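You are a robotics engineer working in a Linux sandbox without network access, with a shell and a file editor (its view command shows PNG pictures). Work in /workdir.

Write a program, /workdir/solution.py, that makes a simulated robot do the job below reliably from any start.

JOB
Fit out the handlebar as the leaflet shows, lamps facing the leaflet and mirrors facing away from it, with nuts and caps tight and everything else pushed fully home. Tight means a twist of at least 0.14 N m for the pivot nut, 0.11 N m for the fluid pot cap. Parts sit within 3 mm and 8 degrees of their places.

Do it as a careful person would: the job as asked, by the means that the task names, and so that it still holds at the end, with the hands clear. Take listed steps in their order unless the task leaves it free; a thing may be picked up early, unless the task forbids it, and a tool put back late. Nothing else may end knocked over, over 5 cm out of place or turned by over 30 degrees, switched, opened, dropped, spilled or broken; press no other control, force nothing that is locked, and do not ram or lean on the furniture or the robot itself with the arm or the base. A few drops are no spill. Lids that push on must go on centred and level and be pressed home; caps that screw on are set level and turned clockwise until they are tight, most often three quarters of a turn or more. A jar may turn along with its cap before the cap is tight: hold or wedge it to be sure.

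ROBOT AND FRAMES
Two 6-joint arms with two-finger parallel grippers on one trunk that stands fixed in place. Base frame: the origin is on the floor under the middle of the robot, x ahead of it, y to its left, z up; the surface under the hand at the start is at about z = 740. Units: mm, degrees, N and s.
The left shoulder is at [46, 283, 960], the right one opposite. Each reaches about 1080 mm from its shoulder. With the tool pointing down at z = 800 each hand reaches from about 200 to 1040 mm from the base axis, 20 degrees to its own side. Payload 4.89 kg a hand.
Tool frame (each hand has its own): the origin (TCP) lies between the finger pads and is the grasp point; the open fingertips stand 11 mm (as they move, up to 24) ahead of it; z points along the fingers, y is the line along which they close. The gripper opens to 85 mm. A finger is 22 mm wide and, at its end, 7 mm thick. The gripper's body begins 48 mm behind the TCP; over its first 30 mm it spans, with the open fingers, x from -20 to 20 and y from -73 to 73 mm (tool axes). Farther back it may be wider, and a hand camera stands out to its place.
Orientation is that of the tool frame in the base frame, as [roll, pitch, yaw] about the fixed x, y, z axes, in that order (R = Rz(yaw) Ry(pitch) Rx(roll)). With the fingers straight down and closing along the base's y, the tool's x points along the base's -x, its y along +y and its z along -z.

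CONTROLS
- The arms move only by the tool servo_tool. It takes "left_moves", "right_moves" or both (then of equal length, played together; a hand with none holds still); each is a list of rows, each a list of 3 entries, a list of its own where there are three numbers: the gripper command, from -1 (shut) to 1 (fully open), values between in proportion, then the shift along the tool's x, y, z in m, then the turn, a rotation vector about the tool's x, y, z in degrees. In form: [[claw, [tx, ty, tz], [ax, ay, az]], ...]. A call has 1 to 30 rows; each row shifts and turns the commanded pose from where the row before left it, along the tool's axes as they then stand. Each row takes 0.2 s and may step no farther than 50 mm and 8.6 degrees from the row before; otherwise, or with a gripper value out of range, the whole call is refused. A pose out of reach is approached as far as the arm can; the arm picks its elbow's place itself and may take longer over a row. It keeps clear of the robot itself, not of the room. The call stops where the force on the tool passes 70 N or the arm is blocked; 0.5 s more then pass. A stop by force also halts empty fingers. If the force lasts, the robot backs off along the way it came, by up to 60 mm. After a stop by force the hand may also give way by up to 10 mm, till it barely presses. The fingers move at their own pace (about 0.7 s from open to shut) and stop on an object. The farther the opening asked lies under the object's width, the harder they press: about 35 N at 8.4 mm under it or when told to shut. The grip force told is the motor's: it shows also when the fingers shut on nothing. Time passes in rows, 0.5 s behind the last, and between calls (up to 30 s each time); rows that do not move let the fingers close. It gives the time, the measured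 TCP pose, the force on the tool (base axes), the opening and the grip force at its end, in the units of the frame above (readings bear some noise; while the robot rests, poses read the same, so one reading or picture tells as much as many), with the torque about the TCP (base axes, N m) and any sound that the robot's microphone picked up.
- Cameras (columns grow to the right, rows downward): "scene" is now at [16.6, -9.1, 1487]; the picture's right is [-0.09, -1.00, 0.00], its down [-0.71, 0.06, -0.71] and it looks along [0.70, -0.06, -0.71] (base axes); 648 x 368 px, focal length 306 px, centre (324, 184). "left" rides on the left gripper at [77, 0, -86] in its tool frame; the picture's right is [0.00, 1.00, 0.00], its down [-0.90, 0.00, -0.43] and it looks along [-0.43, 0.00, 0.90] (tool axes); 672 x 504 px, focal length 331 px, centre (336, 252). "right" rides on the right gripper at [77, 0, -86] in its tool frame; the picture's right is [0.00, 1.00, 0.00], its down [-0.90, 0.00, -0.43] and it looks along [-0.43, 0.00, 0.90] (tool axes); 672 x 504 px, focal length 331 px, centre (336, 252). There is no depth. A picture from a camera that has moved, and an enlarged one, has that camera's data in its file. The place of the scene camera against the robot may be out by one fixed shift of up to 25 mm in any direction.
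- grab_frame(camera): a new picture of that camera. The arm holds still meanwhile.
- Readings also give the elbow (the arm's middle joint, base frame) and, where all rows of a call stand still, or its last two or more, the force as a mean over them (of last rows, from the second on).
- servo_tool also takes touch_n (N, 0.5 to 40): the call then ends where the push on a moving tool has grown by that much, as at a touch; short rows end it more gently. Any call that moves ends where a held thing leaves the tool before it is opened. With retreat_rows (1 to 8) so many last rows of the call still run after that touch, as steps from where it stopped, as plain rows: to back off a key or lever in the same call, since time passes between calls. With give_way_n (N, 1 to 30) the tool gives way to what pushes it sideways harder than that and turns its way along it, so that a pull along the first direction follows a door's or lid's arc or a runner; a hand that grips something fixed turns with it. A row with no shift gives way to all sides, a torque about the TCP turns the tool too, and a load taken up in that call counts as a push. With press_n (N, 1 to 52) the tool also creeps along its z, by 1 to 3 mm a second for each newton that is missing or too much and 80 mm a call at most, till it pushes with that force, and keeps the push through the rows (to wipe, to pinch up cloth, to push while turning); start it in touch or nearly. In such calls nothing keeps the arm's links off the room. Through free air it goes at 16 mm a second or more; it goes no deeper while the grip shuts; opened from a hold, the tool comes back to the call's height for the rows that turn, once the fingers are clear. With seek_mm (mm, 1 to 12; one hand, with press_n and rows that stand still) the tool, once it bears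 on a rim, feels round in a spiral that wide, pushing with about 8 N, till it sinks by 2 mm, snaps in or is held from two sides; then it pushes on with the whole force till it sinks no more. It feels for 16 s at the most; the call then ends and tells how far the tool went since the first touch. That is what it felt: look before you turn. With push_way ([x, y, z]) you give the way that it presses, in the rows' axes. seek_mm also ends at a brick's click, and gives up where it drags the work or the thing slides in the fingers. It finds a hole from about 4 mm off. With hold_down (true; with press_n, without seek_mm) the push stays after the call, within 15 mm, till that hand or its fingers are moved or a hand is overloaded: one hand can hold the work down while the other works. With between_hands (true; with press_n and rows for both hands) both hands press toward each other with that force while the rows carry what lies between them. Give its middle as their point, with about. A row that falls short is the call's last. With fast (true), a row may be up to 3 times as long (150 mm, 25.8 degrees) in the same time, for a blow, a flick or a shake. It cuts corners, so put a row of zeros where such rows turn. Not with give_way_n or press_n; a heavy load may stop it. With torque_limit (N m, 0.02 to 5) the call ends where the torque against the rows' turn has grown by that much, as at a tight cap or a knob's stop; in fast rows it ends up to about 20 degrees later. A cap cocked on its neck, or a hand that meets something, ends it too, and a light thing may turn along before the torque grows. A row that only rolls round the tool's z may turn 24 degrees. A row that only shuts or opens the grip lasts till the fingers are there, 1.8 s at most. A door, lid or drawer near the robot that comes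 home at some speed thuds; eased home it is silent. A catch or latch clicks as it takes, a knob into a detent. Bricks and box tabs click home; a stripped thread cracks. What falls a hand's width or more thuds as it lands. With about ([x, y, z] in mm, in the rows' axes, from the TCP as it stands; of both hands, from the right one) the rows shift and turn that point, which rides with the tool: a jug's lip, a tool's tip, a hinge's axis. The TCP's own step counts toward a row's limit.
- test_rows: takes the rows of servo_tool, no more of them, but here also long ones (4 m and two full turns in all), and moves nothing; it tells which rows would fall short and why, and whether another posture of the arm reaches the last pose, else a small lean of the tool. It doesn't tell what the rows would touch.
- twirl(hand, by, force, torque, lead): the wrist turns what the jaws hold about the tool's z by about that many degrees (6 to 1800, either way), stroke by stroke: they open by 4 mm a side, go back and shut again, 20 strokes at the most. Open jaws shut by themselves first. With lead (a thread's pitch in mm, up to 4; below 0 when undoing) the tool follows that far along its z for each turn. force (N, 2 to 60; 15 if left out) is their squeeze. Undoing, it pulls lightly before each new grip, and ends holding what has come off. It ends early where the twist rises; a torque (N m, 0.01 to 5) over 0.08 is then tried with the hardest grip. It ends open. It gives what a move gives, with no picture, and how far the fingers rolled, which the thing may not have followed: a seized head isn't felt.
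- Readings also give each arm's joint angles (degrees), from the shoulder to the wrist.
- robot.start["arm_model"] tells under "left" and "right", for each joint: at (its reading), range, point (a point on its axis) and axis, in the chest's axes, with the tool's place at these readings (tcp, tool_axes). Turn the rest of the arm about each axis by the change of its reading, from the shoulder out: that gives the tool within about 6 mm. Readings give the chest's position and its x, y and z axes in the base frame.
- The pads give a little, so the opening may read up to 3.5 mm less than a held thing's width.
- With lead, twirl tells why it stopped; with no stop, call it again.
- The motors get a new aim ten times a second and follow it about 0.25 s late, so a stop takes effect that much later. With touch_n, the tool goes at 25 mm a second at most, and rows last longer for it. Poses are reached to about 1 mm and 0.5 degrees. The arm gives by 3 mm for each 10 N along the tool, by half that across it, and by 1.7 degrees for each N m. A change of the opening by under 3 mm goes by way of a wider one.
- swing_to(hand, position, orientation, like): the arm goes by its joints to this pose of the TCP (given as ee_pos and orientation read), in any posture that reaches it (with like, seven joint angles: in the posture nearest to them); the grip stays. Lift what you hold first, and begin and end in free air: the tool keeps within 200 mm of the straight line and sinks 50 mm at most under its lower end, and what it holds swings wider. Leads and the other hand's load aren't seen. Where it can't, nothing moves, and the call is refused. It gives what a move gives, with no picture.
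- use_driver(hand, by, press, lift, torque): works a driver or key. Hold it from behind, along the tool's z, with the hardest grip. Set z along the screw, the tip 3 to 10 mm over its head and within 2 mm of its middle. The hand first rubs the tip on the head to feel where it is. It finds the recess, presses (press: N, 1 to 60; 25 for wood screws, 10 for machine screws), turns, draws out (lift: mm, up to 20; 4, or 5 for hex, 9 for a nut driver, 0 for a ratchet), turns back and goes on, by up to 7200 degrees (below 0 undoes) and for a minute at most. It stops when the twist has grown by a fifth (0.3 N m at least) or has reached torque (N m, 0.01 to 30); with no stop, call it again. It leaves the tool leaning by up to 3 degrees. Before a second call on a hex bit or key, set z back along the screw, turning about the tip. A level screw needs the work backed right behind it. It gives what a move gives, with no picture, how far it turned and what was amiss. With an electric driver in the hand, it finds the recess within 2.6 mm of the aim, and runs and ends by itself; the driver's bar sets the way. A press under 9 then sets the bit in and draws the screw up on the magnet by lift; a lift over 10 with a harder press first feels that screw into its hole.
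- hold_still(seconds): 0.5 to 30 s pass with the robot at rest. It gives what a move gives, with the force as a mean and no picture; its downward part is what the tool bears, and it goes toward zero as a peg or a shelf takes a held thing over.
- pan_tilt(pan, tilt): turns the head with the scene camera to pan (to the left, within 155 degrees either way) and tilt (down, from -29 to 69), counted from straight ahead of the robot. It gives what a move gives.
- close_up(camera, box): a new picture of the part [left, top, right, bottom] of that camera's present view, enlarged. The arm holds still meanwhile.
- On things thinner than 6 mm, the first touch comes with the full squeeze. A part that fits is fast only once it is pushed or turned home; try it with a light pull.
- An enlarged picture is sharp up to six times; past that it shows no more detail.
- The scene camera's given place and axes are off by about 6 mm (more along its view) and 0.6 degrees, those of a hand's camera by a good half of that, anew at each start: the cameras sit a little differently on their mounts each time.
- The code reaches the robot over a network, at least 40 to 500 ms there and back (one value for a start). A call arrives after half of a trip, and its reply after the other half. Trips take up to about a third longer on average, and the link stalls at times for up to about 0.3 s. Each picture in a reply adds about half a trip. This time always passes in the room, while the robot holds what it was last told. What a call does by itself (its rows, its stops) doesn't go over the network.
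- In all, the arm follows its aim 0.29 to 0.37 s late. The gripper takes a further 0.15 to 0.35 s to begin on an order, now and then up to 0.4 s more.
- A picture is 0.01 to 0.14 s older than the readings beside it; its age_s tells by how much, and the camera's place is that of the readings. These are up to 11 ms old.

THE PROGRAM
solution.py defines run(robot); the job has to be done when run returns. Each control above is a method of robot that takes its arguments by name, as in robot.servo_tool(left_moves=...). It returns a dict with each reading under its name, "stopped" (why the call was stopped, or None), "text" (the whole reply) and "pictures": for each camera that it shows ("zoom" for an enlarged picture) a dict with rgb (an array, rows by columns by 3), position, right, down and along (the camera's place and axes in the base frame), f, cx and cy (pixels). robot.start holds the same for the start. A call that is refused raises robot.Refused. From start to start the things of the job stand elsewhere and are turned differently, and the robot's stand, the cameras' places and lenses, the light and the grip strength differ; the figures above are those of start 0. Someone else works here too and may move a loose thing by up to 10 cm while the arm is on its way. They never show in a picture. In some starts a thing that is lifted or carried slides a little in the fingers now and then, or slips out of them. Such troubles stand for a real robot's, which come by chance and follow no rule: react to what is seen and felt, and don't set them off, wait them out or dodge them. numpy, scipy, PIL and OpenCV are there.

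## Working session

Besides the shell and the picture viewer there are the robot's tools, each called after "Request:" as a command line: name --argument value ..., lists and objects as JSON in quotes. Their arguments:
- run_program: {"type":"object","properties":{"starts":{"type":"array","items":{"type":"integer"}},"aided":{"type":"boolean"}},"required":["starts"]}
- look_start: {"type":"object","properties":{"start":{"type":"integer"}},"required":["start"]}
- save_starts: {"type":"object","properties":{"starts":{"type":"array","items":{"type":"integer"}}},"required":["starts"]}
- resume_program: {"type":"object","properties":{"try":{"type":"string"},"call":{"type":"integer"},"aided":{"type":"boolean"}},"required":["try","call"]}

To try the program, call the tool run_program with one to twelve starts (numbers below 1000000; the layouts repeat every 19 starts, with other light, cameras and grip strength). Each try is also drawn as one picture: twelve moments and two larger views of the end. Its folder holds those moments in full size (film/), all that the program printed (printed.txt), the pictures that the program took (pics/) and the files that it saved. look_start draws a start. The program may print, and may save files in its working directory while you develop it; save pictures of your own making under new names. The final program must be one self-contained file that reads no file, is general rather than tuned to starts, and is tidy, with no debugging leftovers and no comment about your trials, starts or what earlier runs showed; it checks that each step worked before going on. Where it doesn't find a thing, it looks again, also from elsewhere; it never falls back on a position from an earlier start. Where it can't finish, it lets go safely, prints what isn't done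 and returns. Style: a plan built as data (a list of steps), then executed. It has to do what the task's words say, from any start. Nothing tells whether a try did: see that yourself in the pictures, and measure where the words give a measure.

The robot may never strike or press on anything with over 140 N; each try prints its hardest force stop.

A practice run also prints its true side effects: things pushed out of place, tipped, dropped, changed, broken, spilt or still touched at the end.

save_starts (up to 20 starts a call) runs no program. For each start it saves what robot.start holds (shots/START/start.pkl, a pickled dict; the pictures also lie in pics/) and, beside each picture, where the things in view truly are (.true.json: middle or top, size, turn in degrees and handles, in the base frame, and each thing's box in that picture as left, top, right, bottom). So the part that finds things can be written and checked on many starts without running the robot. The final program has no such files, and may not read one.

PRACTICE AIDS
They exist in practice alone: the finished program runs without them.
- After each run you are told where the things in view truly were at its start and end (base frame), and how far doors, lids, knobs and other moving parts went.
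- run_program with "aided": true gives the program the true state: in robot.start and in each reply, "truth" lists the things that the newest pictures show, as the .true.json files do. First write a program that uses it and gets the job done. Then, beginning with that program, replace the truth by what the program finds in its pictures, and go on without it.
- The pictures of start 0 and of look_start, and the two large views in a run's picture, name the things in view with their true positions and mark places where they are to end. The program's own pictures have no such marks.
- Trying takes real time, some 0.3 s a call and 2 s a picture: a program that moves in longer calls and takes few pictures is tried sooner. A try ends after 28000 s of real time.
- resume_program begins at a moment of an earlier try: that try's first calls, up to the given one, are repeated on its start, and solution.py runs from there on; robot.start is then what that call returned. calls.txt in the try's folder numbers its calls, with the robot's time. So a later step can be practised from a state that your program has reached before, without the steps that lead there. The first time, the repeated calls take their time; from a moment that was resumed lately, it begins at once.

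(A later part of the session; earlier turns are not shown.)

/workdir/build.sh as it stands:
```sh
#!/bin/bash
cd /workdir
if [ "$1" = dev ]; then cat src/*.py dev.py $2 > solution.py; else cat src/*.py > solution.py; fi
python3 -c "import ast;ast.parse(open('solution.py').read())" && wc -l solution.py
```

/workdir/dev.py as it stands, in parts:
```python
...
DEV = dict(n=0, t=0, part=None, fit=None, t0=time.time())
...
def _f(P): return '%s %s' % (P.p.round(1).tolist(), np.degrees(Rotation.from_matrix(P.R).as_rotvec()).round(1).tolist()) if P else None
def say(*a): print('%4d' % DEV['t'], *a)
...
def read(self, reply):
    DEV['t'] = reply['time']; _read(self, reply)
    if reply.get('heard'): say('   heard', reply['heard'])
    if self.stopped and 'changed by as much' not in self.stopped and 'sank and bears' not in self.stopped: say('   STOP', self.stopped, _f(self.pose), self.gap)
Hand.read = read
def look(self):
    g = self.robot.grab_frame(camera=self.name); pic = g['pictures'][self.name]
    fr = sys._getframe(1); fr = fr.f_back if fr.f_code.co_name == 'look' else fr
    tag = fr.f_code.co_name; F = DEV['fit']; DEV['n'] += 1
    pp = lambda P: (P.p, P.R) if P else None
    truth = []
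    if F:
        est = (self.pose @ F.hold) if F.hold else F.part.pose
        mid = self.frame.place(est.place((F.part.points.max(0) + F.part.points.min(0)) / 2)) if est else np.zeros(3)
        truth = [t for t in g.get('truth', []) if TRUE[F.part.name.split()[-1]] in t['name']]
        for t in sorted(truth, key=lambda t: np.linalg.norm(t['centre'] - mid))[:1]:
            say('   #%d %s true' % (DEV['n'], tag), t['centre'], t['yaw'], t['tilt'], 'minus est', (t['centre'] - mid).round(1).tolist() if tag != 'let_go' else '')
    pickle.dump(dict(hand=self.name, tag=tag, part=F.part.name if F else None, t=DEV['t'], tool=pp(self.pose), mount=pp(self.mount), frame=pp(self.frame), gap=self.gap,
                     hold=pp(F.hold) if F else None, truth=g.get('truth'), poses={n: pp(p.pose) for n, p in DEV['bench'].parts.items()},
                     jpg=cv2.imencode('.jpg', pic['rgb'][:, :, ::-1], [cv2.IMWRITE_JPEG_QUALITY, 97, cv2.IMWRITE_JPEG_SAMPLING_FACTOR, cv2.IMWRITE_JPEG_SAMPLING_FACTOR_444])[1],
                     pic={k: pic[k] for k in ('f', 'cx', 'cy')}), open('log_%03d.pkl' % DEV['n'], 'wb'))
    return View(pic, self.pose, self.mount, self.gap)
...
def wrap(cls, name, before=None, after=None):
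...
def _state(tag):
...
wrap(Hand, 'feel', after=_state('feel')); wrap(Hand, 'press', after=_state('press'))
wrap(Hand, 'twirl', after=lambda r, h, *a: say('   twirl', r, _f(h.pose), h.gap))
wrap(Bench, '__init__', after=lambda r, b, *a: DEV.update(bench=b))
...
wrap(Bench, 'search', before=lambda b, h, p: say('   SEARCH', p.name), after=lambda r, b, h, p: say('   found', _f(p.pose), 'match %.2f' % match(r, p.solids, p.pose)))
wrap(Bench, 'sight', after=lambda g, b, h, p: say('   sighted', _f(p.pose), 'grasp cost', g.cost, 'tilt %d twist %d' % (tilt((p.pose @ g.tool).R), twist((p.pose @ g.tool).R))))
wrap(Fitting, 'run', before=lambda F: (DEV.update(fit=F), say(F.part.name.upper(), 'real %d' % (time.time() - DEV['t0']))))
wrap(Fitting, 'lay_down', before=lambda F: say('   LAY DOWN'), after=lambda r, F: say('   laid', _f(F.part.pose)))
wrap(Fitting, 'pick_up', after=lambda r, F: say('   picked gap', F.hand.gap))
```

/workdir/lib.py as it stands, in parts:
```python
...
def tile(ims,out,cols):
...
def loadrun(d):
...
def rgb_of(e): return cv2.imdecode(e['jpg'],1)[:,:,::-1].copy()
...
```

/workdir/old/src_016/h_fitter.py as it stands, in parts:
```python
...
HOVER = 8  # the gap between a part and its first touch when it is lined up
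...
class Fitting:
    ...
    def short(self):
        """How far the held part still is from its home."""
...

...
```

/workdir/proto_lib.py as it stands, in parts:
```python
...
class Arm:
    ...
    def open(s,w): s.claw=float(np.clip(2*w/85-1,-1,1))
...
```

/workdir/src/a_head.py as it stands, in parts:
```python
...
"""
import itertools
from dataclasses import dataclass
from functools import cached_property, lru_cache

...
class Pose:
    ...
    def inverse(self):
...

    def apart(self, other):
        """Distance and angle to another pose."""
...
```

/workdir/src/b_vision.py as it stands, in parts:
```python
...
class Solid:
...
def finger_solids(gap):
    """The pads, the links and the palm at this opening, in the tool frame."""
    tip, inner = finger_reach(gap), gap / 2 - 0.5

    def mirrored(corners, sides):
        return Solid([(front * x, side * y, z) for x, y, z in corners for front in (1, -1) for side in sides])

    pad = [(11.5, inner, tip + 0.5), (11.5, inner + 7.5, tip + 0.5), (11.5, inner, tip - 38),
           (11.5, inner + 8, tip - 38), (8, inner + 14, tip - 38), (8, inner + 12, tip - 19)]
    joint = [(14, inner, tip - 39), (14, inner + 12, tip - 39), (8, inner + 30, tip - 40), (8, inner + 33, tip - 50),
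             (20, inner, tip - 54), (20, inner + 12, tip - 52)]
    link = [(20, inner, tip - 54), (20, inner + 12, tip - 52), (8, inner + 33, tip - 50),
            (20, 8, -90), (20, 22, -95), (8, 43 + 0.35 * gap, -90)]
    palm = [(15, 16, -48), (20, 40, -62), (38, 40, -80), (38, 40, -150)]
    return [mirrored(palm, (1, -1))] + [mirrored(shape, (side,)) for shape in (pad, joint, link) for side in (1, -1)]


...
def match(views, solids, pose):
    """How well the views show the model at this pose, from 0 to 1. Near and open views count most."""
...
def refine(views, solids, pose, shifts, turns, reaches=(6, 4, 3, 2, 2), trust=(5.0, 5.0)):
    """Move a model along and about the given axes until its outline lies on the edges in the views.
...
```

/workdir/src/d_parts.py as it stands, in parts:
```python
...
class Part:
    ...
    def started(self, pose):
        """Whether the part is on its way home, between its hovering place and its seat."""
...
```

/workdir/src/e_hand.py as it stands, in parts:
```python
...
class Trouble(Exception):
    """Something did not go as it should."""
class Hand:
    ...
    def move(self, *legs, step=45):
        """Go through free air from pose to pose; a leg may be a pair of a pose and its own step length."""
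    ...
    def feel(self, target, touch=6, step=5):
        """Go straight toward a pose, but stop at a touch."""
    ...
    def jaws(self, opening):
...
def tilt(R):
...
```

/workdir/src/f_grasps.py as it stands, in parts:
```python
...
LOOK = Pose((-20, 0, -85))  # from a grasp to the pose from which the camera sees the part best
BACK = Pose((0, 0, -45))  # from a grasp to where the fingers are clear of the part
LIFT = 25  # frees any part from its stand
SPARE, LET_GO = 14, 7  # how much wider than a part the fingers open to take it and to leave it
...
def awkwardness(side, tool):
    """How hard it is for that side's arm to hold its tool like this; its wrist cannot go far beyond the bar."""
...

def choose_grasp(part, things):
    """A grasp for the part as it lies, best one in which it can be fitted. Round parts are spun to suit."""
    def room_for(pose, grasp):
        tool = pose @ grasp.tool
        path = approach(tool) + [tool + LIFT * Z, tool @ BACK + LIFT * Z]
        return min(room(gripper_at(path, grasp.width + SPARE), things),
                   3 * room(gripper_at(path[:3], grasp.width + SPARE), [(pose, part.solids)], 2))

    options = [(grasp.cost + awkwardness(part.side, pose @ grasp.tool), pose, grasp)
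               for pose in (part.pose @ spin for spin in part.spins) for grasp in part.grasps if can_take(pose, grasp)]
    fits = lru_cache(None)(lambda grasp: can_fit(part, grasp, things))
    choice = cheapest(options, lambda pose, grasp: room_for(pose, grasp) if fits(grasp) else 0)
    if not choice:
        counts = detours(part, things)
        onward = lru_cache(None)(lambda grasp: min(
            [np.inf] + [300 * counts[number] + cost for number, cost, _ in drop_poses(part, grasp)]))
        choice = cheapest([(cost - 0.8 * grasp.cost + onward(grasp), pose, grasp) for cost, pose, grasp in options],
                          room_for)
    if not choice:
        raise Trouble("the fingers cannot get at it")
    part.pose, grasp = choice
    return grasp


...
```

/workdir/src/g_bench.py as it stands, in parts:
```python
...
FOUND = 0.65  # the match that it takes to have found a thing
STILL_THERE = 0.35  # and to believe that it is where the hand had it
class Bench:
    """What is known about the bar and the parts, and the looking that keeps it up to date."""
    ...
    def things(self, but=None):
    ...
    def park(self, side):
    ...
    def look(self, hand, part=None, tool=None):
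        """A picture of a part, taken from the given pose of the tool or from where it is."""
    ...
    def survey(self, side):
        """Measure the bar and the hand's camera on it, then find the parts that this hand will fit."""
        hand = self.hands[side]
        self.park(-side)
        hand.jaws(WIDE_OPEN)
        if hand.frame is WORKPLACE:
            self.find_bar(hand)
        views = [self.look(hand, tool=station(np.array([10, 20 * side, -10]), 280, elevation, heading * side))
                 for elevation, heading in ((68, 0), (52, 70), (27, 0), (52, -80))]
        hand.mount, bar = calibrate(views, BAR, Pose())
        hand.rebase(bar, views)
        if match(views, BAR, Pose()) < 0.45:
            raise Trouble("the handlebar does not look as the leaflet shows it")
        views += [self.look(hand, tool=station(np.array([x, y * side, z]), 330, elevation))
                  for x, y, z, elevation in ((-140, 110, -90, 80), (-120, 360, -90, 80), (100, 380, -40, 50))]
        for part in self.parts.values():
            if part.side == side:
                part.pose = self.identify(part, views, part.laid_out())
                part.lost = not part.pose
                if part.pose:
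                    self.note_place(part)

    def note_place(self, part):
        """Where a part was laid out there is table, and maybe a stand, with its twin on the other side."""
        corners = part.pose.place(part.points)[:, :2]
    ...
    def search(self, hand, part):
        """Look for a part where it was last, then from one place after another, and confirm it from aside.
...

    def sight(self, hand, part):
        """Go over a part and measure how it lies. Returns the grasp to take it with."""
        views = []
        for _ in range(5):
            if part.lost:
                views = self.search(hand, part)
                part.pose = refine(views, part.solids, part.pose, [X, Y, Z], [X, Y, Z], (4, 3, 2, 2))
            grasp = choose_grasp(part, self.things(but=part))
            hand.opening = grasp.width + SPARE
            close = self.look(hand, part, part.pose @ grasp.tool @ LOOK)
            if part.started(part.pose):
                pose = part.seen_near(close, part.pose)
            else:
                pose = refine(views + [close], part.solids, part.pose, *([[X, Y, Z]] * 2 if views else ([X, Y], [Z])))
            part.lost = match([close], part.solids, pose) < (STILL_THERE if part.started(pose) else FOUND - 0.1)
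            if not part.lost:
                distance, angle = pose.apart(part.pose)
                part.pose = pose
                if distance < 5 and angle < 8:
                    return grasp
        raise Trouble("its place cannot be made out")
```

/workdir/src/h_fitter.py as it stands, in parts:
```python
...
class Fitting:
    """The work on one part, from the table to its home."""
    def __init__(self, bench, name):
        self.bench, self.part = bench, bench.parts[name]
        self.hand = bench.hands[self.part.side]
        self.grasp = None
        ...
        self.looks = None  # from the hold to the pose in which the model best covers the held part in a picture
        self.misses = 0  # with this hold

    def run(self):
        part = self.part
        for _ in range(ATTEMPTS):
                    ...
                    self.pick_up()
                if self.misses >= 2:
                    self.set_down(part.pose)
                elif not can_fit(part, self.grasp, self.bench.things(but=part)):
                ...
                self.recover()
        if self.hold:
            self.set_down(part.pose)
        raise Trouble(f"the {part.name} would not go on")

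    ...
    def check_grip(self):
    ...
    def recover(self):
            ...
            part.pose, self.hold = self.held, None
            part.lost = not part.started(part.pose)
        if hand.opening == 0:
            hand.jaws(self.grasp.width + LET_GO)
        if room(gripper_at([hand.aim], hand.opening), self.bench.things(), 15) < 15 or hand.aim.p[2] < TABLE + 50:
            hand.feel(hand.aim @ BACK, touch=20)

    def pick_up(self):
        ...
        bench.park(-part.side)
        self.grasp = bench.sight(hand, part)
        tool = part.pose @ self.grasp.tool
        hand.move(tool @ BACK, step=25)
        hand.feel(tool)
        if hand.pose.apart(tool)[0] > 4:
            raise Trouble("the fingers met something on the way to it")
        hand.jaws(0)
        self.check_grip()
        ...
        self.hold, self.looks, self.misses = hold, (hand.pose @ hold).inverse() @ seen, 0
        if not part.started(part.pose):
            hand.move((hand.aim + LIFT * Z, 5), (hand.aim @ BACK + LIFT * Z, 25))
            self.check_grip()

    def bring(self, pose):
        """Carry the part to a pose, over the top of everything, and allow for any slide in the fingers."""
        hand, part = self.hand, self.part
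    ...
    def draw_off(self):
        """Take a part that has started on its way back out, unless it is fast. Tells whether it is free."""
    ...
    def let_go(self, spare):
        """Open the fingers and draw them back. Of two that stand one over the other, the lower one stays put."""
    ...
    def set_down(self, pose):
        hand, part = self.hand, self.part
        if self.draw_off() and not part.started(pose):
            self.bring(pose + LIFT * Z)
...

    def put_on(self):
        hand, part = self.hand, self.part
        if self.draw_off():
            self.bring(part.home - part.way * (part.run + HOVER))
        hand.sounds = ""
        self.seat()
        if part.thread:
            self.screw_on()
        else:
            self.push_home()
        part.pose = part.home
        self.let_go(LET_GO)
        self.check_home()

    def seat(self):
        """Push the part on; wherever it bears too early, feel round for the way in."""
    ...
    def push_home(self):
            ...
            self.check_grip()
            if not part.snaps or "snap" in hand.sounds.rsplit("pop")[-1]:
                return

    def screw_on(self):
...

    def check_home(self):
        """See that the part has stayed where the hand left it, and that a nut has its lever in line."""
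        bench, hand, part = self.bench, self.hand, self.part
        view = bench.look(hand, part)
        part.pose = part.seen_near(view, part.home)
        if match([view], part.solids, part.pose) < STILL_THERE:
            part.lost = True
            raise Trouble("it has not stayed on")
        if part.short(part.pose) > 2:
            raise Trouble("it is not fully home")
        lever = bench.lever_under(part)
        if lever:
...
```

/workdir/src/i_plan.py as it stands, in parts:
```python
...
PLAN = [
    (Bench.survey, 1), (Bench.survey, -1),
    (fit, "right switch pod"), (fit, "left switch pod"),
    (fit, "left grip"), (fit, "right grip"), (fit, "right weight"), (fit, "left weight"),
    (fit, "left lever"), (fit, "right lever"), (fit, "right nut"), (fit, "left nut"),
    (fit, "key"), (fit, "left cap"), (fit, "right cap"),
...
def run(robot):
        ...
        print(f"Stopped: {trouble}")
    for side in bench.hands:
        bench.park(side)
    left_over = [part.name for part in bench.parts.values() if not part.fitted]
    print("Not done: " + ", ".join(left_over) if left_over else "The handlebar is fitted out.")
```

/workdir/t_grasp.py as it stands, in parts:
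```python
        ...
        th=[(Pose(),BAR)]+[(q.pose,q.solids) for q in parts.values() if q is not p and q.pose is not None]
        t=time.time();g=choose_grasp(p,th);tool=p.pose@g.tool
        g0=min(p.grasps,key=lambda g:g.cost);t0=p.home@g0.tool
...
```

```bash
cd /workdir && python3 - <<'E'
def sub(f,a,b,n=1):
    s=open(f).read();assert s.count(a)>=1,(f,a);open(f,'w').write(s.replace(a,b) if n==0 else s.replace(a,b,n))
f='src/h_fitter.py'
sub(f,'''        self.misses = 0  # with this hold
''','''        self.misses = 0  # with this hold
        self.source = None  # where the part was taken from
        self.failed = []  # poses of the tool in which the fingers did not get it
''')
sub(f,'''                if self.misses >= 2:
                    self.set_down(part.pose)''','''                if self.misses >= 2:
                    self.set_down(self.source)''')
sub(f,'''        if self.hold:
            self.set_down(part.pose)
''','''        if self.hold:
            self.set_down(self.source)
''')
sub(f,'''            part.lost = not part.started(part.pose)
        if hand.opening == 0:
            hand.jaws(self.grasp.width + LET_GO)
''','''            part.lost = not part.started(part.pose)
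        elif hand.opening == 0:
            part.lost = True
        if hand.opening == 0:
            hand.jaws(self.grasp.width + SPARE)
''')
sub(f,'''        self.grasp = bench.sight(hand, part)
        tool = part.pose @ self.grasp.tool
''','''        self.grasp = bench.sight(hand, part, self.failed)
        tool = part.pose @ self.grasp.tool
        self.failed.append(tool)
''')
sub(f,'''        if not part.started(part.pose):
            hand.move((hand.aim + LIFT * Z, 5), (hand.aim @ BACK + LIFT * Z, 25))
            self.check_grip()
''','''        if not part.started(part.pose):
            self.source = part.pose
            hand.move((hand.aim + LIFT * Z, 5), (hand.aim @ BACK + LIFT * Z, 25))
            self.check_grip()
        self.failed.pop()
''')
sub(f,'if self.draw_off() and not part.started(pose):','if self.draw_off():')
sub(f,'''        if self.draw_off():
            self.bring(part.home - part.way * (part.run + HOVER))
        hand.sounds = ""
        self.seat()
        if part.thread:
            self.screw_on()
        else:
            self.push_home()
        part.pose = part.home
        self.let_go(LET_GO)
        self.check_home()
''','''        fast = not self.draw_off()
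        if not fast:
            self.bring(part.home - part.way * (part.run + HOVER))
        hand.sounds = "snap" if fast and part.short(self.held) < 3 else ""
        self.seat()
        if part.thread:
            self.screw_on()
        else:
            self.push_home()
        self.let_go(LET_GO)
        self.check_home(fast)
''')
sub(f,'''            if not part.snaps or "snap" in hand.sounds.rsplit("pop")[-1]:
                return
''','''            if not part.snaps or "snap" in hand.sounds.split("pop")[-1]:
                return
        raise Trouble("it has not snapped in")
''')
sub(f,'''    def check_home(self):
        """See that the part has stayed where the hand left it, and that a nut has its lever in line."""
        bench, hand, part = self.bench, self.hand, self.part
        view = bench.look(hand, part)
        part.pose = part.seen_near(view, part.home)
        if match([view], part.solids, part.pose) < STILL_THERE:
            part.lost = True
            raise Trouble("it has not stayed on")
        if part.short(part.pose) > 2:
            raise Trouble("it is not fully home")
''','''    def check_home(self, felt_fast):
        """See that the part has stayed where the hand left it, and that a nut has its lever in line."""
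        bench, hand, part = self.bench, self.hand, self.part
        part.pose, view = part.home, bench.look(hand, part)
        seen = part.seen_near(view, part.home)
        if match([view], part.solids, seen) < STILL_THERE:
            if not felt_fast:
                raise Trouble("it is not to be seen at its home")
        elif part.short(seen) > 2:
            part.pose = seen
            raise Trouble("it is not fully home")
''')
f='src/g_bench.py'
s=open(f).read();a=s.index('    def sight')
s=s[:a]+'''    def sight(self, hand, part, failed):
        """Go over a part and measure how it lies. Returns the grasp to take it with."""
        views = []
        for _ in range(5):
            if part.lost:
                views = self.search(hand, part)
            grasp = choose_grasp(part, self.things(but=part), failed)
            hand.opening = grasp.width + SPARE
            close = self.look(hand, part, part.pose @ grasp.tool @ LOOK)
            if part.started(part.pose):
                return grasp
            pose = refine(views + [close], part.solids, part.pose, *([[X, Y, Z]] * 2 if views else ([X, Y], [Z])))
            part.lost = match([close], part.solids, pose) < FOUND - 0.1
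            if not part.lost:
                distance, angle = pose.apart(part.pose)
                part.pose = pose
                if distance < 5 and angle < 8:
                    return grasp
        raise Trouble("its place cannot be made out")
'''
s=s.replace('''            if part.pose:
                part.lost = False
                return views
''','''            if part.pose:
                part.pose = refine(views, part.solids, part.pose, [X, Y, Z], [X, Y, Z], (4, 3, 2, 2))
                part.lost = False
                return views
''')
open(f,'w').write(s)
f='src/f_grasps.py'
sub(f,'''def choose_grasp(part, things):
    """A grasp for the part as it lies, best one in which it can be fitted. Round parts are spun to suit."""
''','''def choose_grasp(part, things, failed):
    """A grasp for the part as it lies, best one in which it can be fitted and unlike those that have failed.

    Round parts are spun to suit.
    """
    def cost_of(tool):
        repeats = sum(distance < 8 and angle < 25 for distance, angle in map(tool.apart, failed))
        return awkwardness(part.side, tool) + 25 * repeats ** 2

''')
sub(f,'options = [(grasp.cost + awkwardness(part.side, pose @ grasp.tool), pose, grasp)','options = [(grasp.cost + cost_of(pose @ grasp.tool), pose, grasp)')
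sub('t_grasp.py','choose_grasp(p,th)','choose_grasp(p,th,[])')
f='src/i_plan.py'
sub(f,'''    for side in bench.hands:
        bench.park(side)
''','''    for side in bench.hands:
        with suppress(Trouble, robot.Refused):
            bench.park(side)
''')
sub('src/a_head.py','import itertools\n','import itertools\nfrom contextlib import suppress\n')
f='dev.py'
sub(f,'''wrap(Hand, 'twirl', after=lambda r, h, *a: say('   twirl', r, _f(h.pose), h.gap))''','''wrap(Hand, 'unload', after=_state('unload'))
wrap(Hand, 'twirl', after=lambda r, h, *a: say('   twirl', a[0], r, _f(h.pose), h.gap))
wrap(Hand, 'move', before=lambda h, *a, **k: DEV.update(goal=(a[-1][0] if isinstance(a[-1], tuple) else a[-1])),
     after=lambda r, h, *a, **k: h.pose.apart(DEV['goal'])[0] > 3 and say('   missed by', (h.pose.p - DEV['goal'].p).round(1).tolist(), h.force.round().tolist()))
wrap(Fitting, 'measure_hold', before=lambda F: DEV.update(h0=F.hold), after=lambda r, F: F.hold is not DEV['h0'] and say('   SLID', _f(F.hold @ DEV['h0'].inverse())))
_seen_near = Part.seen_near
def seen_near(self, view, pose):
    r = _seen_near(self, view, pose); say('   home? match %.2f short %.1f' % (match([view], self.solids, r), self.short(r))); return r
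Part.seen_near = seen_near''')
sub(f,"after=lambda g, b, h, p: say('   sighted'","after=lambda g, b, h, p, *a: say('   sighted'")
sub(f,"wrap(Fitting, 'lay_down', before=lambda F: say('   LAY DOWN'), after=lambda r, F: say('   laid', _f(F.part.pose)))","wrap(Fitting, 'set_down', before=lambda F, p: say('   SET DOWN', _f(p), 'tilt %d' % tilt((p @ F.hold.inverse()).R)), after=lambda r, F, p: say('   laid', _f(F.part.pose)))")
sub(f,"if tag != 'let_go' else ''","if est else ''")
sub(f,"    if reply.get('heard'): say('   heard', reply['heard'])","    if reply.get('heard'): say('   heard', reply['heard'])\n    if 'fingers rolled' in reply: say('      rolled', reply['fingers rolled'])")
E
cat > mkresume.py <<'E'
"""usage: mkresume.py rundir 'part name' [last part] -> ex.py ; prints the call to resume at"""
from lib import *
import sys,re
d,name=sys.argv[1:3];last=sys.argv[3] if len(sys.argv)>3 else None
L=loadrun(d);first=[e for e in L if e['part']][0];i=[k for k,e in enumerate(L) if e['part']==name][0]
pp=lambda P:(P.p.round(3).tolist(),P.R.round(6).tolist()) if P else None
hands={}
for h in ('left','right'):
    e=[e for e in L if e['hand']==h and e['n']<=max(L[i]['n'],15)][-1];hands[h]=(pp(e['frame']),pp(e['mount']))
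t=[int(l.split()[0]) for l in open(d+'/printed.txt') if re.match(r' *\d+ '+name.upper()+' real',l)][0]
calls=[(int(l.split()[0]),float(l.split()[1]),l.split()[3]) for l in open(d+'/calls.txt') if l[0].isdigit()]
c=[c for c in calls if c[1]<t+1][-1];print('resume at',c)
open('ex.py','w').write(f'''
def restore(robot):
    b=Bench(robot);mk=lambda p:Pose(p[0],Rotation.from_matrix(p[1]).as_matrix()) if p else None
    for h in b.hands.values():
        h.frame,h.mount=map(mk,{hands!r}[h.name]);h.read(robot.start);h.aim=h.pose;h.opening=h.gap
    for n,p in { {n:pp(p) for n,p in first['poses'].items()} !r}.items():
        b.parts[n].pose=mk(p)
        if p: b.note_place(b.parts[n])
    for n,p in { {n:pp(p) for n,p in L[i]['poses'].items()} !r}.items():
        q=b.parts[n];q.pose=mk(p);q.lost=not p;q.fitted=bool(p) and q.pose.apart(q.home)[0]<.1
    return b
def run(robot):
    b=restore(robot);names=[s for _,s in PLAN]
    for action,subject in PLAN[names.index({name!r}):names.index({last!r})+1 if {last!r} else None]: action(b,subject)
''')
E
python3 mkresume.py runs/016_start29 'right lever' 'right nut' && ./build.sh dev ex.py
```

```text
resume at (162, 421.5, 'servo_tool')
1470 solution.py
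```

Request:
resume_program --try "016_start29" --call 162 --aided true

```text
start 29: the program crashed; ended at 695 s after 74 calls; force stops 3, the hardest at 70 N; side effects: none; picture: runs/018_start29/film.png
truly, at the start (base frame, mm): ribbed grip middle [579.0, 258.0, 764.0], turned 180.0 degrees; brake lever middle [660.0, 148.0, 755.0], turned 90.0 degrees; ribbed grip middle [579.0, -338.0, 764.0], turned 0.0 degrees; brake lever middle [630.0, -237.0, 748.0], turned -90.0 degrees; bar-end weight middle [580.0, 376.0, 764.0], turned -180.0 degrees; yellow-button switch pod middle [542.0, 116.0, 764.0], turned 178.0 degrees; bar-end weight middle [580.0, -456.0, 764.0], turned 0.0 degrees; red-button switch pod middle [564.0, -201.0, 766.0], turned -7.0 degrees; handlebar mirror middle [846.0, 340.0, 836.0], turned -90.0 degrees; pivot nut middle [604.0, 59.0, 750.0], turned -109.0 degrees; fluid pot cap middle [638.0, -17.0, 747.0], turned -83.0 degrees; indicator lamp middle [659.0, 388.0, 770.0], turned -90.0 degrees; handlebar mirror middle [846.0, -420.0, 836.0], turned -90.0 degrees; pivot nut middle [645.0, -102.0, 750.0], turned -86.0 degrees; fluid pot cap middle [549.0, -114.0, 747.0], turned -76.0 degrees; indicator lamp middle [659.0, -468.0, 770.0], turned -90.0 degrees
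truly, at the end (base frame, mm): ribbed grip middle [740.0, 200.0, 839.0], turned 180.0 degrees; brake lever middle [801.0, 160.0, 835.0], turned 90.0 degrees; ribbed grip middle [740.0, -280.0, 839.0], turned 0.0 degrees; brake lever middle [668.0, -150.0, 757.0], turned 103.0 degrees; bar-end weight middle [740.0, 264.0, 840.0], turned 180.0 degrees; yellow-button switch pod middle [738.0, 126.0, 842.0], turned -180.0 degrees; red-button switch pod middle [738.0, -206.0, 844.0], turned 0.0 degrees; handlebar mirror middle [846.0, 340.0, 836.0], turned -90.0 degrees; pivot nut middle [604.0, 59.0, 750.0], turned -109.0 degrees; fluid pot cap middle [638.0, -17.0, 747.0], turned -83.0 degrees; indicator lamp middle [659.0, 388.0, 770.0], turned -90.0 degrees; pivot nut middle [675.0, -102.0, 750.0], turned -85.0 degrees; fluid pot cap middle [549.0, -114.0, 747.0], turned -76.0 degrees; blue key middle [580.0, -40.0, 769.0], turned -90.0 degrees; headlamp middle [660.0, 298.0, 784.0], turned -90.0 degrees; speed display middle [658.0, -378.0, 763.0], turned -90.0 degrees
ght hand): the force on the tool passed its limit at 70 N (the readings are from after the stop); the commanded pose is now the measured one [-66.3, -128.7, -20.5] [86.0, 109.4, -37.0] 26.1
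right lever: stopped in row 3 (right hand): the force on the tool passed its limit at 70 N (the readings are from after the stop); the commanded pose is now the measured one
 650    #18 sight true [668.0, -150.0, 757.0] 103.0 90 minus est [-0.6, 2.3, 0.5]
 650    sighted [-48.8, -180.2, -77.9] [119.6, 12.5, -119.5] grasp cost 207.0 tilt 46 twist -103
right lever: the fingers met something on the way to it
 665    #19 sight true [668.0, -150.0, 757.0] 103.0 90 minus est [-0.5, 0.8, 0.5]
 665    sighted [-48.7, -181.4, -77.9] [119.7, 12.4, -119.6] grasp cost 237.0 tilt 46 twist 76
 667    STOP stopped in row 3 (right hand): the force on the tool passed its limit at 70 N (the readings are from after the stop); the commanded pose is now the measured one [-67.0, -130.2, -21.6] [86.5, 108.7, -37.4] 26.1
right lever: stopped in row 3 (right hand): the force on the tool passed its limit at 70 N (the readings are from after the stop); the commanded pose is now the measured one
 679    #20 sight true [668.0, -150.0, 757.0] 103.0 90 minus est [-0.8, 2.0, 0.5]
 679    sighted [-48.9, -180.2, -77.9] [119.7, 12.5, -119.6] grasp cost 255.0 tilt 46 twist -103
right lever: the fingers met something on the way to it
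 689    #21 sight true [668.0, -150.0, 757.0] 103.0 90 minus est [-0.4, 0.8, 0.5]
 689    sighted [-49.2, -180.6, -77.9] [119.7, 12.5, -119.6] grasp cost 255.0 tilt 46 twist -103
right lever: the fingers met something on the way to it
Traceback (most recent call last):
  File "solution.py", line 1470, in run
    for action,subject in PLAN[names.index('right lever'):names.index('right nut')+1 if 'right nut' else None]: action(b,subject)
                                                                                                                ~~~~~~^^^^^^^^^^^
  File "solution.py", line 1366, in fit
    Fitting(bench, name).run()
    ~~~~~~~~~~~~~~~~~~~~~~~~^^
  File "solution.py", line 1430, in g
    r = f(*a, **k)
  File "solution.py", line 1165, in run
    raise Trouble(f"the {part.name} would not go on")
<run_path>.Trouble: the right lever would not go on
```

```bash
cd /workdir && cut -c1-240 runs/018_start29/printed.txt | head -50; python3 - <<'E'
from lib import *
L=loadrun('runs/018_start29')
tile([cv2.resize(rgb_of(e)[:,:,::-1],None,fx=.6,fy=.6,interpolation=cv2.INTER_AREA) for e in L[:16]],'pics/t.png',4)
print([(e['n'],e['tag']) for e in L])
E
```

```text
 421 RIGHT LEVER real 326
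 421    SEARCH right lever
 425    #1 search true [630.0, -237.0, 748.0] -90.0 90 minus est 
 448    #2 search true [630.0, -237.0, 748.0] -90.0 90 minus est 
 453    #3 search true [630.0, -237.0, 748.0] -90.0 90 minus est 
 453    found [-104.0, -124.2, -89.4] [5.1, -89.0, -2.5] match 0.88
 467    #4 sight true [630.0, -237.0, 748.0] -90.0 90 minus est [-1.8, -0.3, -1.0]
 467    sighted [-104.2, -124.5, -89.0] [4.4, -89.0, -2.3] grasp cost 72.0 tilt 4 twist -91
 474    #5 pick_up true [630.0, -237.0, 748.0] -89.0 90 minus est [-1.2, -0.1, -2.2]
 477    picked gap 11.9
 477    SET DOWN [-141.0, -188.8, -94.0] [61.3, 5.4, 169.1] tilt 50
 487    #6 measure_hold true [599.0, -155.0, 773.0] 89.0 41 minus est [1.3, -0.6, -1.0]
 495    laid [-140.4, -188.7, -92.9] [60.7, 5.0, 169.3]
 495    SEARCH right lever
 500    #7 search true [611.0, -155.0, 748.0] 95.0 90 minus est 
 521    #8 search true [611.0, -155.0, 748.0] 95.0 90 minus est 
 526    #9 search true [611.0, -155.0, 748.0] 95.0 90 minus est 
 526    found [-129.0, -188.8, -88.5] [125.7, 11.0, 128.0] match 0.96
 543    #10 sight true [611.0, -155.0, 748.0] 95.0 90 minus est [0.3, 0.5, -1.5]
 543    sighted [-128.8, -188.8, -89.0] [126.7, 11.1, 126.8] grasp cost 102.0 tilt 5 twist -94
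 550    #11 pick_up true [611.0, -155.0, 748.0] 95.0 90 minus est [-0.0, 0.5, -0.8]
 553    picked gap 11.9
 553    SET DOWN [-141.0, -188.8, -94.0] [61.3, 5.4, 169.1] tilt 50
 558    heard thud
 558    STOP stopped in row 17 (right hand): the held thing left the tool; the commanded pose is now the measured one [-157.8, -188.0, -45.4] [-100.4, 96.0, -48.3] 0.2
right lever: stopped in row 17 (right hand): the held thing left the tool; the commanded pose is now the measured one
 563    SEARCH right lever
 568    #12 search true [668.0, -150.0, 757.0] 103.0 90 minus est 
 590    #13 search true [668.0, -150.0, 757.0] 103.0 90 minus est 
 594    #14 search true [668.0, -150.0, 757.0] 103.0 90 minus est 
 594    found [-46.4, -181.4, -83.9] [120.4, 19.6, -120.9] match 0.89
 617    #15 sight true [668.0, -150.0, 757.0] 103.0 90 minus est [-0.7, 2.5, 0.4]
 621    #16 sight true [668.0, -150.0, 757.0] 103.0 90 minus est [-0.2, 0.6, -0.2]
 621    sighted [-48.7, -180.1, -77.9] [119.6, 12.6, -119.5] grasp cost 207.0 tilt 46 twist -103
 624    STOP stopped in row 3 (right hand): the force on the tool passed its limit at 70 N (the readings are from after the stop); the commanded pose is now the measured one [-67.2, -127.0, -27.3] [113.0, -89.2, 48.1] 26.1
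right lever: stopped in row 3 (right hand): the force on the tool passed its limit at 70 N (the readings are from after the stop); the commanded pose is now the measured one
 636    #17 sight true [668.0, -150.0, 757.0] 103.0 90 minus est [-0.5, 0.7, 0.5]
 636    sighted [-48.6, -181.7, -77.9] [119.6, 12.5, -119.5] grasp cost 237.0 tilt 46 twist 76
 638    STOP stopped in row 3 (right hand): the force on the tool passed its limit at 70 N (the readings are from after the stop); the commanded pose is now the measured one [-66.3, -128.7, -20.5] [86.0, 109.4, -37.0] 26.1
right lever: stopped in row 3 (right hand): the force on the tool passed its limit at 70 N (the readings are from after the stop); the commanded pose is now the measured one
 650    #18 sight true [668.0, -150.0, 757.0] 103.0 90 minus est [-0.6, 2.3, 0.5]
 650    sighted [-48.8, -180.2, -77.9] [119.6, 12.5, -119.5] grasp cost 207.0 tilt 46 twist -103
right lever: the fingers met something on the way to it
 665    #19 sight true [668.0, -150.0, 757.0] 103.0 90 minus est [-0.5, 0.8, 0.5]
 665    sighted [-48.7, -181.4, -77.9] [119.7, 12.4, -119.6] grasp cost 237.0 tilt 46 twist 76
 667    STOP stopped in row 3 (right hand): the force on the tool passed its limit at 70 N (the readings are from after the stop); the commanded pose is now the measured one [-67.0, -130.2, -21.6] [86.5, 108.7, -37.4] 26.1
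right lever: stopped in row 3 (right hand): the force on the tool passed its limit at 70 N (the readings are from after the stop); the commanded pose is now the measured one
 679    #20 sight true [668.0, -150.0, 757.0] 103.0 90 minus est [-0.8, 2.0, 0.5]
 679    sighted [-48.9, -180.2, -77.9] [119.7, 12.5, -119.6] grasp cost 255.0 tilt 46 twist -103
right lever: the fingers met something on the way to it
[(1, 'search'), (2, 'search'), (3, 'search'), (4, 'sight'), (5, 'pick_up'), (6, 'measure_hold'), (7, 'search'), (8, 'search'), (9, 'search'), (10, 'sight'), (11, 'pick_up'), (12, 'search'), (13, 'search'), (14, 'search'), (15, 'sight'), (16, 'sight'), (17, 'sight'), (18, 'sight'), (19, 'sight'), (20, 'sight'), (21, 'sight')]
```

View /workdir/pics/t.png

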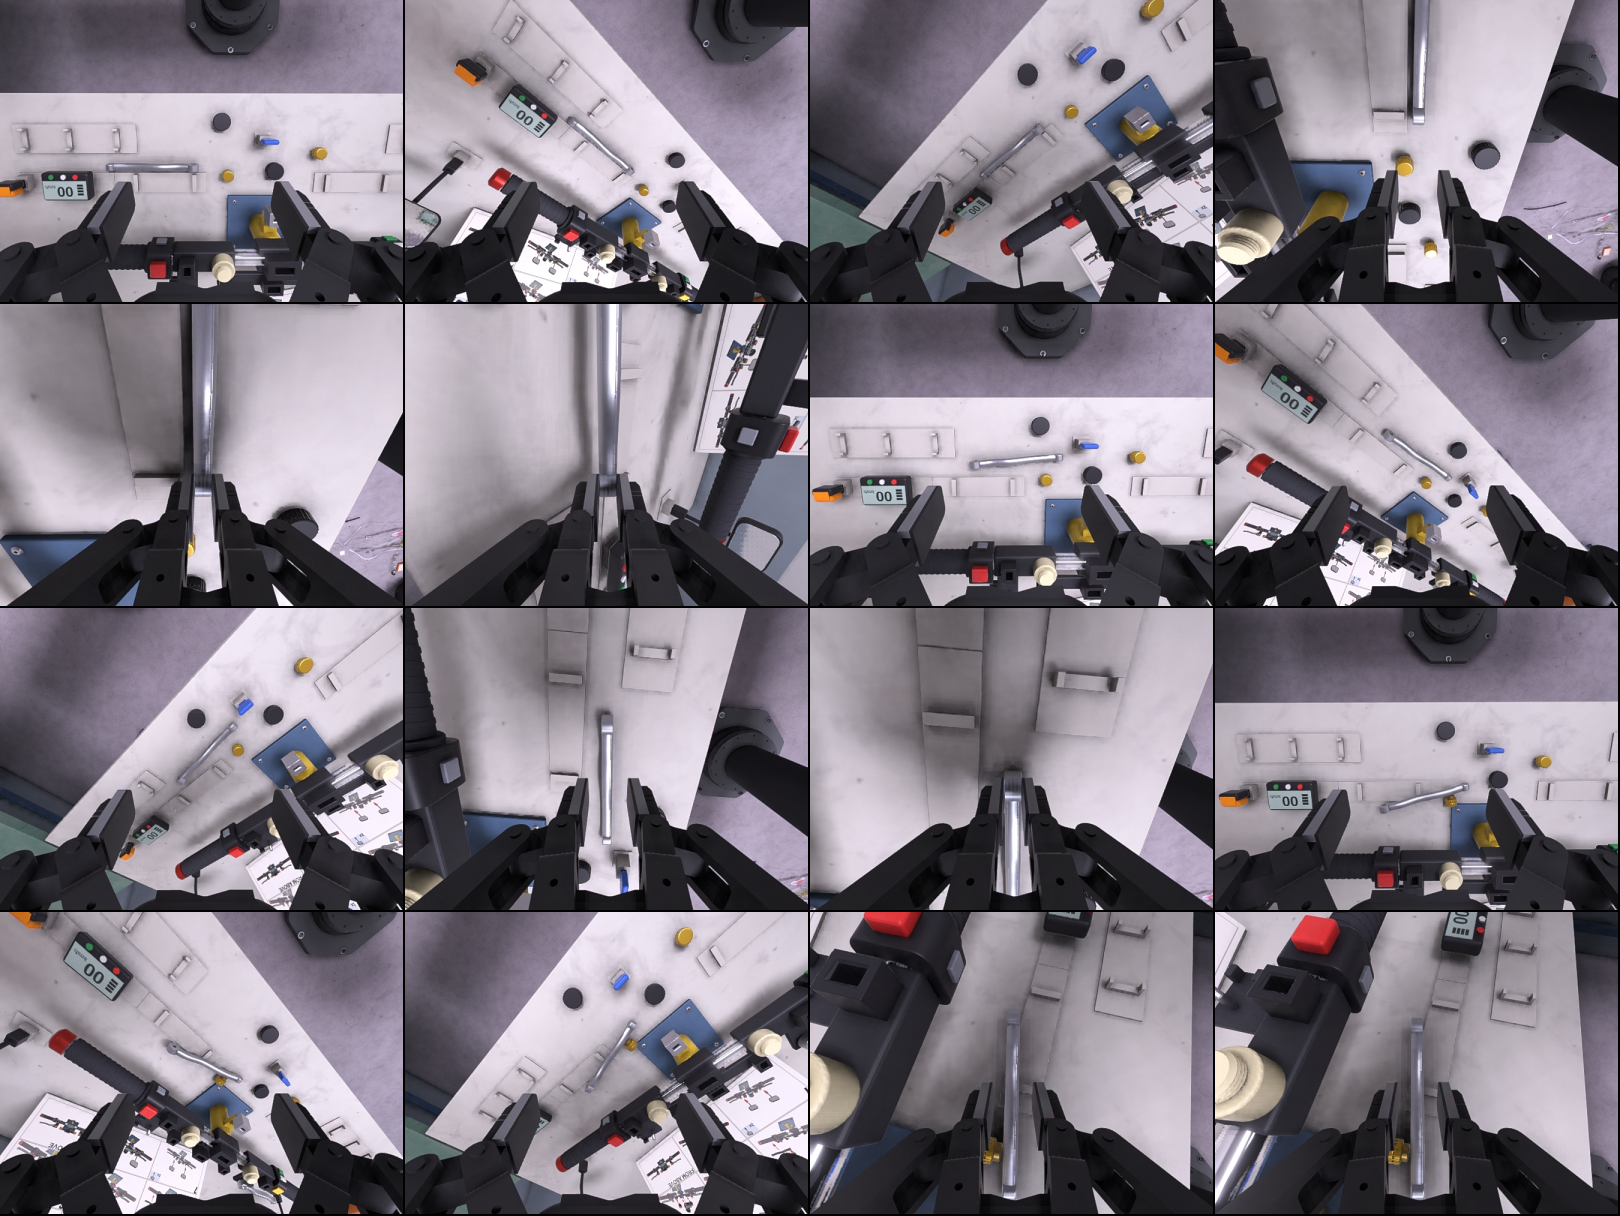

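```bash
cd /workdir && awk '$2>484 && $2<497' runs/018_start29/calls.txt; cat > solution.py <<'E'
import numpy as np
from scipy.spatial.transform import Rotation
def run(robot):
    def show(tag):
        g=robot.grab_frame(camera='right')
        print(tag,g['right_ee_pos'],g['right_finger_gap'],g['right_force'],[(t['centre'],t['yaw'],t['tilt'],t['foot_top_z']) for t in g['truth'] if 'lever' in t['name'] and t['centre'][2]<800])
        return g
    g=show('down')
    R=Rotation.from_euler('xyz',g['right_orientation'],degrees=True).as_matrix();s=np.sign(R[2,1]);print(R.round(2))
    c=2*19/85-1
    robot.servo_tool(right_moves=[[c,[0,s*0.0035,0],[0,0,0]]]+[[c,[0,0,0],[0,0,0]]]*2);show('open')
    for i in range(6):
        robot.servo_tool(right_moves=[[c,[0,0,-0.003],[0,0,0]]]);show('back %d'%(3*i+3))
E
```

```text
176 485.7 s servo_tool
177 487.4 s servo_tool
178 487.6 s grab_frame
179 491.2 s servo_tool
180 493.2 s servo_tool
181 495.5 s servo_tool
```

Request:
resume_program --try "018_start29" --call 179 --aided true

```text
start 29: the program crashed; ended at 484 s after 1 calls; force stops 0; side effects: none; picture: runs/019_start29/film.png
truly, at the start (base frame, mm): ribbed grip middle [579.0, 258.0, 764.0], turned 180.0 degrees; brake lever middle [660.0, 148.0, 755.0], turned 90.0 degrees; ribbed grip middle [579.0, -338.0, 764.0], turned 0.0 degrees; brake lever middle [630.0, -237.0, 748.0], turned -90.0 degrees; bar-end weight middle [580.0, 376.0, 764.0], turned -180.0 degrees; yellow-button switch pod middle [542.0, 116.0, 764.0], turned 178.0 degrees; bar-end weight middle [580.0, -456.0, 764.0], turned 0.0 degrees; red-button switch pod middle [564.0, -201.0, 766.0], turned -7.0 degrees; handlebar mirror middle [846.0, 340.0, 836.0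], turned -90.0 degrees; pivot nut middle [604.0, 59.0, 750.0], turned -109.0 degrees; fluid pot cap middle [638.0, -17.0, 747.0], turned -83.0 degrees; indicator lamp middle [659.0, 388.0, 770.0], turned -90.0 degrees; handlebar mirror middle [846.0, -420.0, 836.0], turned -90.0 degrees; pivot nut middle [645.0, -102.0, 750.0], turned -86.0 degrees; fluid pot cap middle [549.0, -114.0, 747.0], turned -76.0 degrees; indicator lamp middle [659.0, -468.0, 770.0], turned -90.0 degrees
truly, at the end (base frame, mm): ribbed grip middle [740.0, 200.0, 839.0], turned 180.0 degrees; brake lever middle [801.0, 160.0, 835.0], turned 90.0 degrees; ribbed grip middle [740.0, -280.0, 839.0], turned 0.0 degrees; brake lever middle [623.0, -225.0, 746.0], turned -80.0 degrees; bar-end weight middle [740.0, 264.0, 840.0], turned 180.0 degrees; yellow-button switch pod middle [738.0, 126.0, 842.0], turned -180.0 degrees; bar-end weight middle [740.0, -344.0, 840.0], turned 0.0 degrees; red-button switch pod middle [738.0, -206.0, 844.0], turned 0.0 degrees; handlebar mirror middle [846.0, 340.0, 836.0], turned -90.0 degrees; pivot nut middle [604.0, 59.0, 750.0], turned -109.0 degrees; fluid pot cap middle [638.0, -17.0, 747.0], turned -83.0 degrees; indicator lamp middle [659.0, 388.0, 770.0], turned -90.0 degrees; handlebar mirror middle [846.0, -420.0, 836.0], turned -90.0 degrees; pivot nut middle [645.0, -102.0, 750.0], turned -86.0 degrees; fluid pot cap middle [549.0, -114.0, 747.0], turned -76.0 degrees; indicator lamp middle [659.0, -468.0, 770.0], turned -90.0 degrees
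Traceback (most recent call last):
  File "solution.py", line 8, in run
    g=show('down')
  File "solution.py", line 6, in show
    print(tag,g['right_ee_pos'],g['right_finger_gap'],g['right_force'],[(t['centre'],t['yaw'],t['tilt'],t['foot_top_z']) for t in g['truth'] if 'lever' in t['name'] and t['centre'][2]<800])
              ~^^^^^^^^^^^^^^^^
KeyError: 'right_ee_pos'
```

```bash
cd /workdir && paste <(awk '$1>=158 && $1<=181' runs/018_start29/calls.txt) <(awk '$1>=158' runs/019_start29/calls.txt); head -3 runs/019_start29/calls.txt; head -3 runs/018_start29/calls.txt
```

```text
158 413.1 s servo_tool	158 413.1 s servo_tool
159 414.9 s servo_tool	159 414.9 s servo_tool
160 417.1 s servo_tool	160 417.1 s servo_tool
161 417.5 s grab_frame	161 417.5 s grab_frame
162 421.5 s servo_tool	162 421.5 s servo_tool
163 425.6 s servo_tool	163 425.6 s servo_tool
164 426.0 s grab_frame	164 426.0 s grab_frame
165 448.9 s servo_tool	165 448.9 s servo_tool
166 449.1 s grab_frame	166 449.1 s grab_frame
167 453.2 s servo_tool	167 453.2 s servo_tool
168 453.5 s grab_frame	168 453.5 s grab_frame
169 467.4 s servo_tool	169 467.4 s servo_tool
170 467.7 s grab_frame	170 467.7 s grab_frame
171 469.6 s servo_tool	171 469.6 s servo_tool
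172 472.5 s servo_tool	172 472.5 s servo_tool
173 474.0 s servo_tool	173 474.0 s servo_tool
174 474.3 s grab_frame	174 474.3 s grab_frame
175 477.2 s servo_tool	175 477.2 s servo_tool
176 485.7 s servo_tool	176 479.8 s servo_tool
177 487.4 s servo_tool	177 481.5 s servo_tool
178 487.6 s grab_frame	178 481.7 s grab_frame
179 491.2 s servo_tool	179 483.6 s servo_tool
180 493.2 s servo_tool	180 483.9 s grab_frame
181 495.5 s servo_tool	
1 3.9 s servo_tool
2 7.1 s servo_tool
3 7.4 s grab_frame
1 3.9 s servo_tool
2 7.1 s servo_tool
3 7.4 s grab_frame
```

```bash
cd /workdir && python3 - <<'E'
def sub(f,a,b,n=1):
    s=open(f).read();assert s.count(a)>=1,(f,a);open(f,'w').write(s.replace(a,b) if n==0 else s.replace(a,b,n))
f='src/b_vision.py'
sub(f,'''    palm = [(15, 16, -48), (20, 40, -62), (38, 40, -80), (38, 40, -150)]
    return [mirrored(palm, (1, -1))] + [mirrored(shape, (side,)) for shape in (pad, joint, link) for side in (1, -1)]
''','''    knuckle = [(8, inner + 33, tip - 42), (8, inner + 25, tip - 48), (11, 35, -95)]
    knuckle += [(11, 63 + 0.12 * gap, z - 0.28 * gap) for z in (-58, -72)]
    palm = [(15, 16, -48), (20, 40, -62), (38, 40, -80), (38, 40, -150)]
    return [mirrored(palm, (1, -1))] + [mirrored(shape, (side,)) for shape in (pad, joint, link, knuckle)
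                                        for side in (1, -1)]
''')
f='src/h_fitter.py'
sub(f,'''        hand.move(tool @ BACK, step=25)
        hand.feel(tool)
        if hand.pose.apart(tool)[0] > 4:
            raise Trouble("the fingers met something on the way to it")
''','''        for target in (tool @ BACK, tool):
            hand.feel(target)
            if hand.pose.apart(target)[0] > 4:
                raise Trouble("the hand met something on the way to it")
''')
E
cat > ex.py <<'E'
def let_go(self, spare):
    hand, self.hold = self.hand, None
    def show(tag):
        g=hand.robot.grab_frame(camera='right');DEV['n']+=1
        cv2.imwrite('go_%02d.jpg'%DEV['n'],g['pictures']['right']['rgb'][:,:,::-1])
        say(tag,_f(hand.pose),hand.gap,hand.force.round(1).tolist(),[(t['centre'],t['yaw'],t['tilt'],t['foot_top_z']) for t in g['truth'] if 'lever' in t['name'] and t['centre'][1]<0])
    show('down')
    upward = np.clip(5 * hand.aim.R[2, 1], -1, 1) * hand.aim.R[:, 1]
    hand.opening = hand.gap + spare
    hand.move(hand.aim + upward * spare / 2, hand.aim + upward * spare / 2);show('open')
    for i in range(6):
        hand.move(hand.aim @ Pose((0,0,-3)));show('back')
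    hand.move((hand.aim @ BACK, 12), (hand.aim @ LOOK, 25));show('end')
    raise SystemExit
Fitting.let_go=let_go
def run(robot):
    b=Bench(robot);b.survey(-1);b.places.append(np.array([[-200,0],[100,100.]]))
    try: fit(b,'right lever')
    except SystemExit: pass
E
./build.sh dev ex.py; (timeout 500 python3 t_grasp.py $(seq 0 18) > /tmp/tg.txt 2>&1 &)
```

```text
1478 solution.py
```

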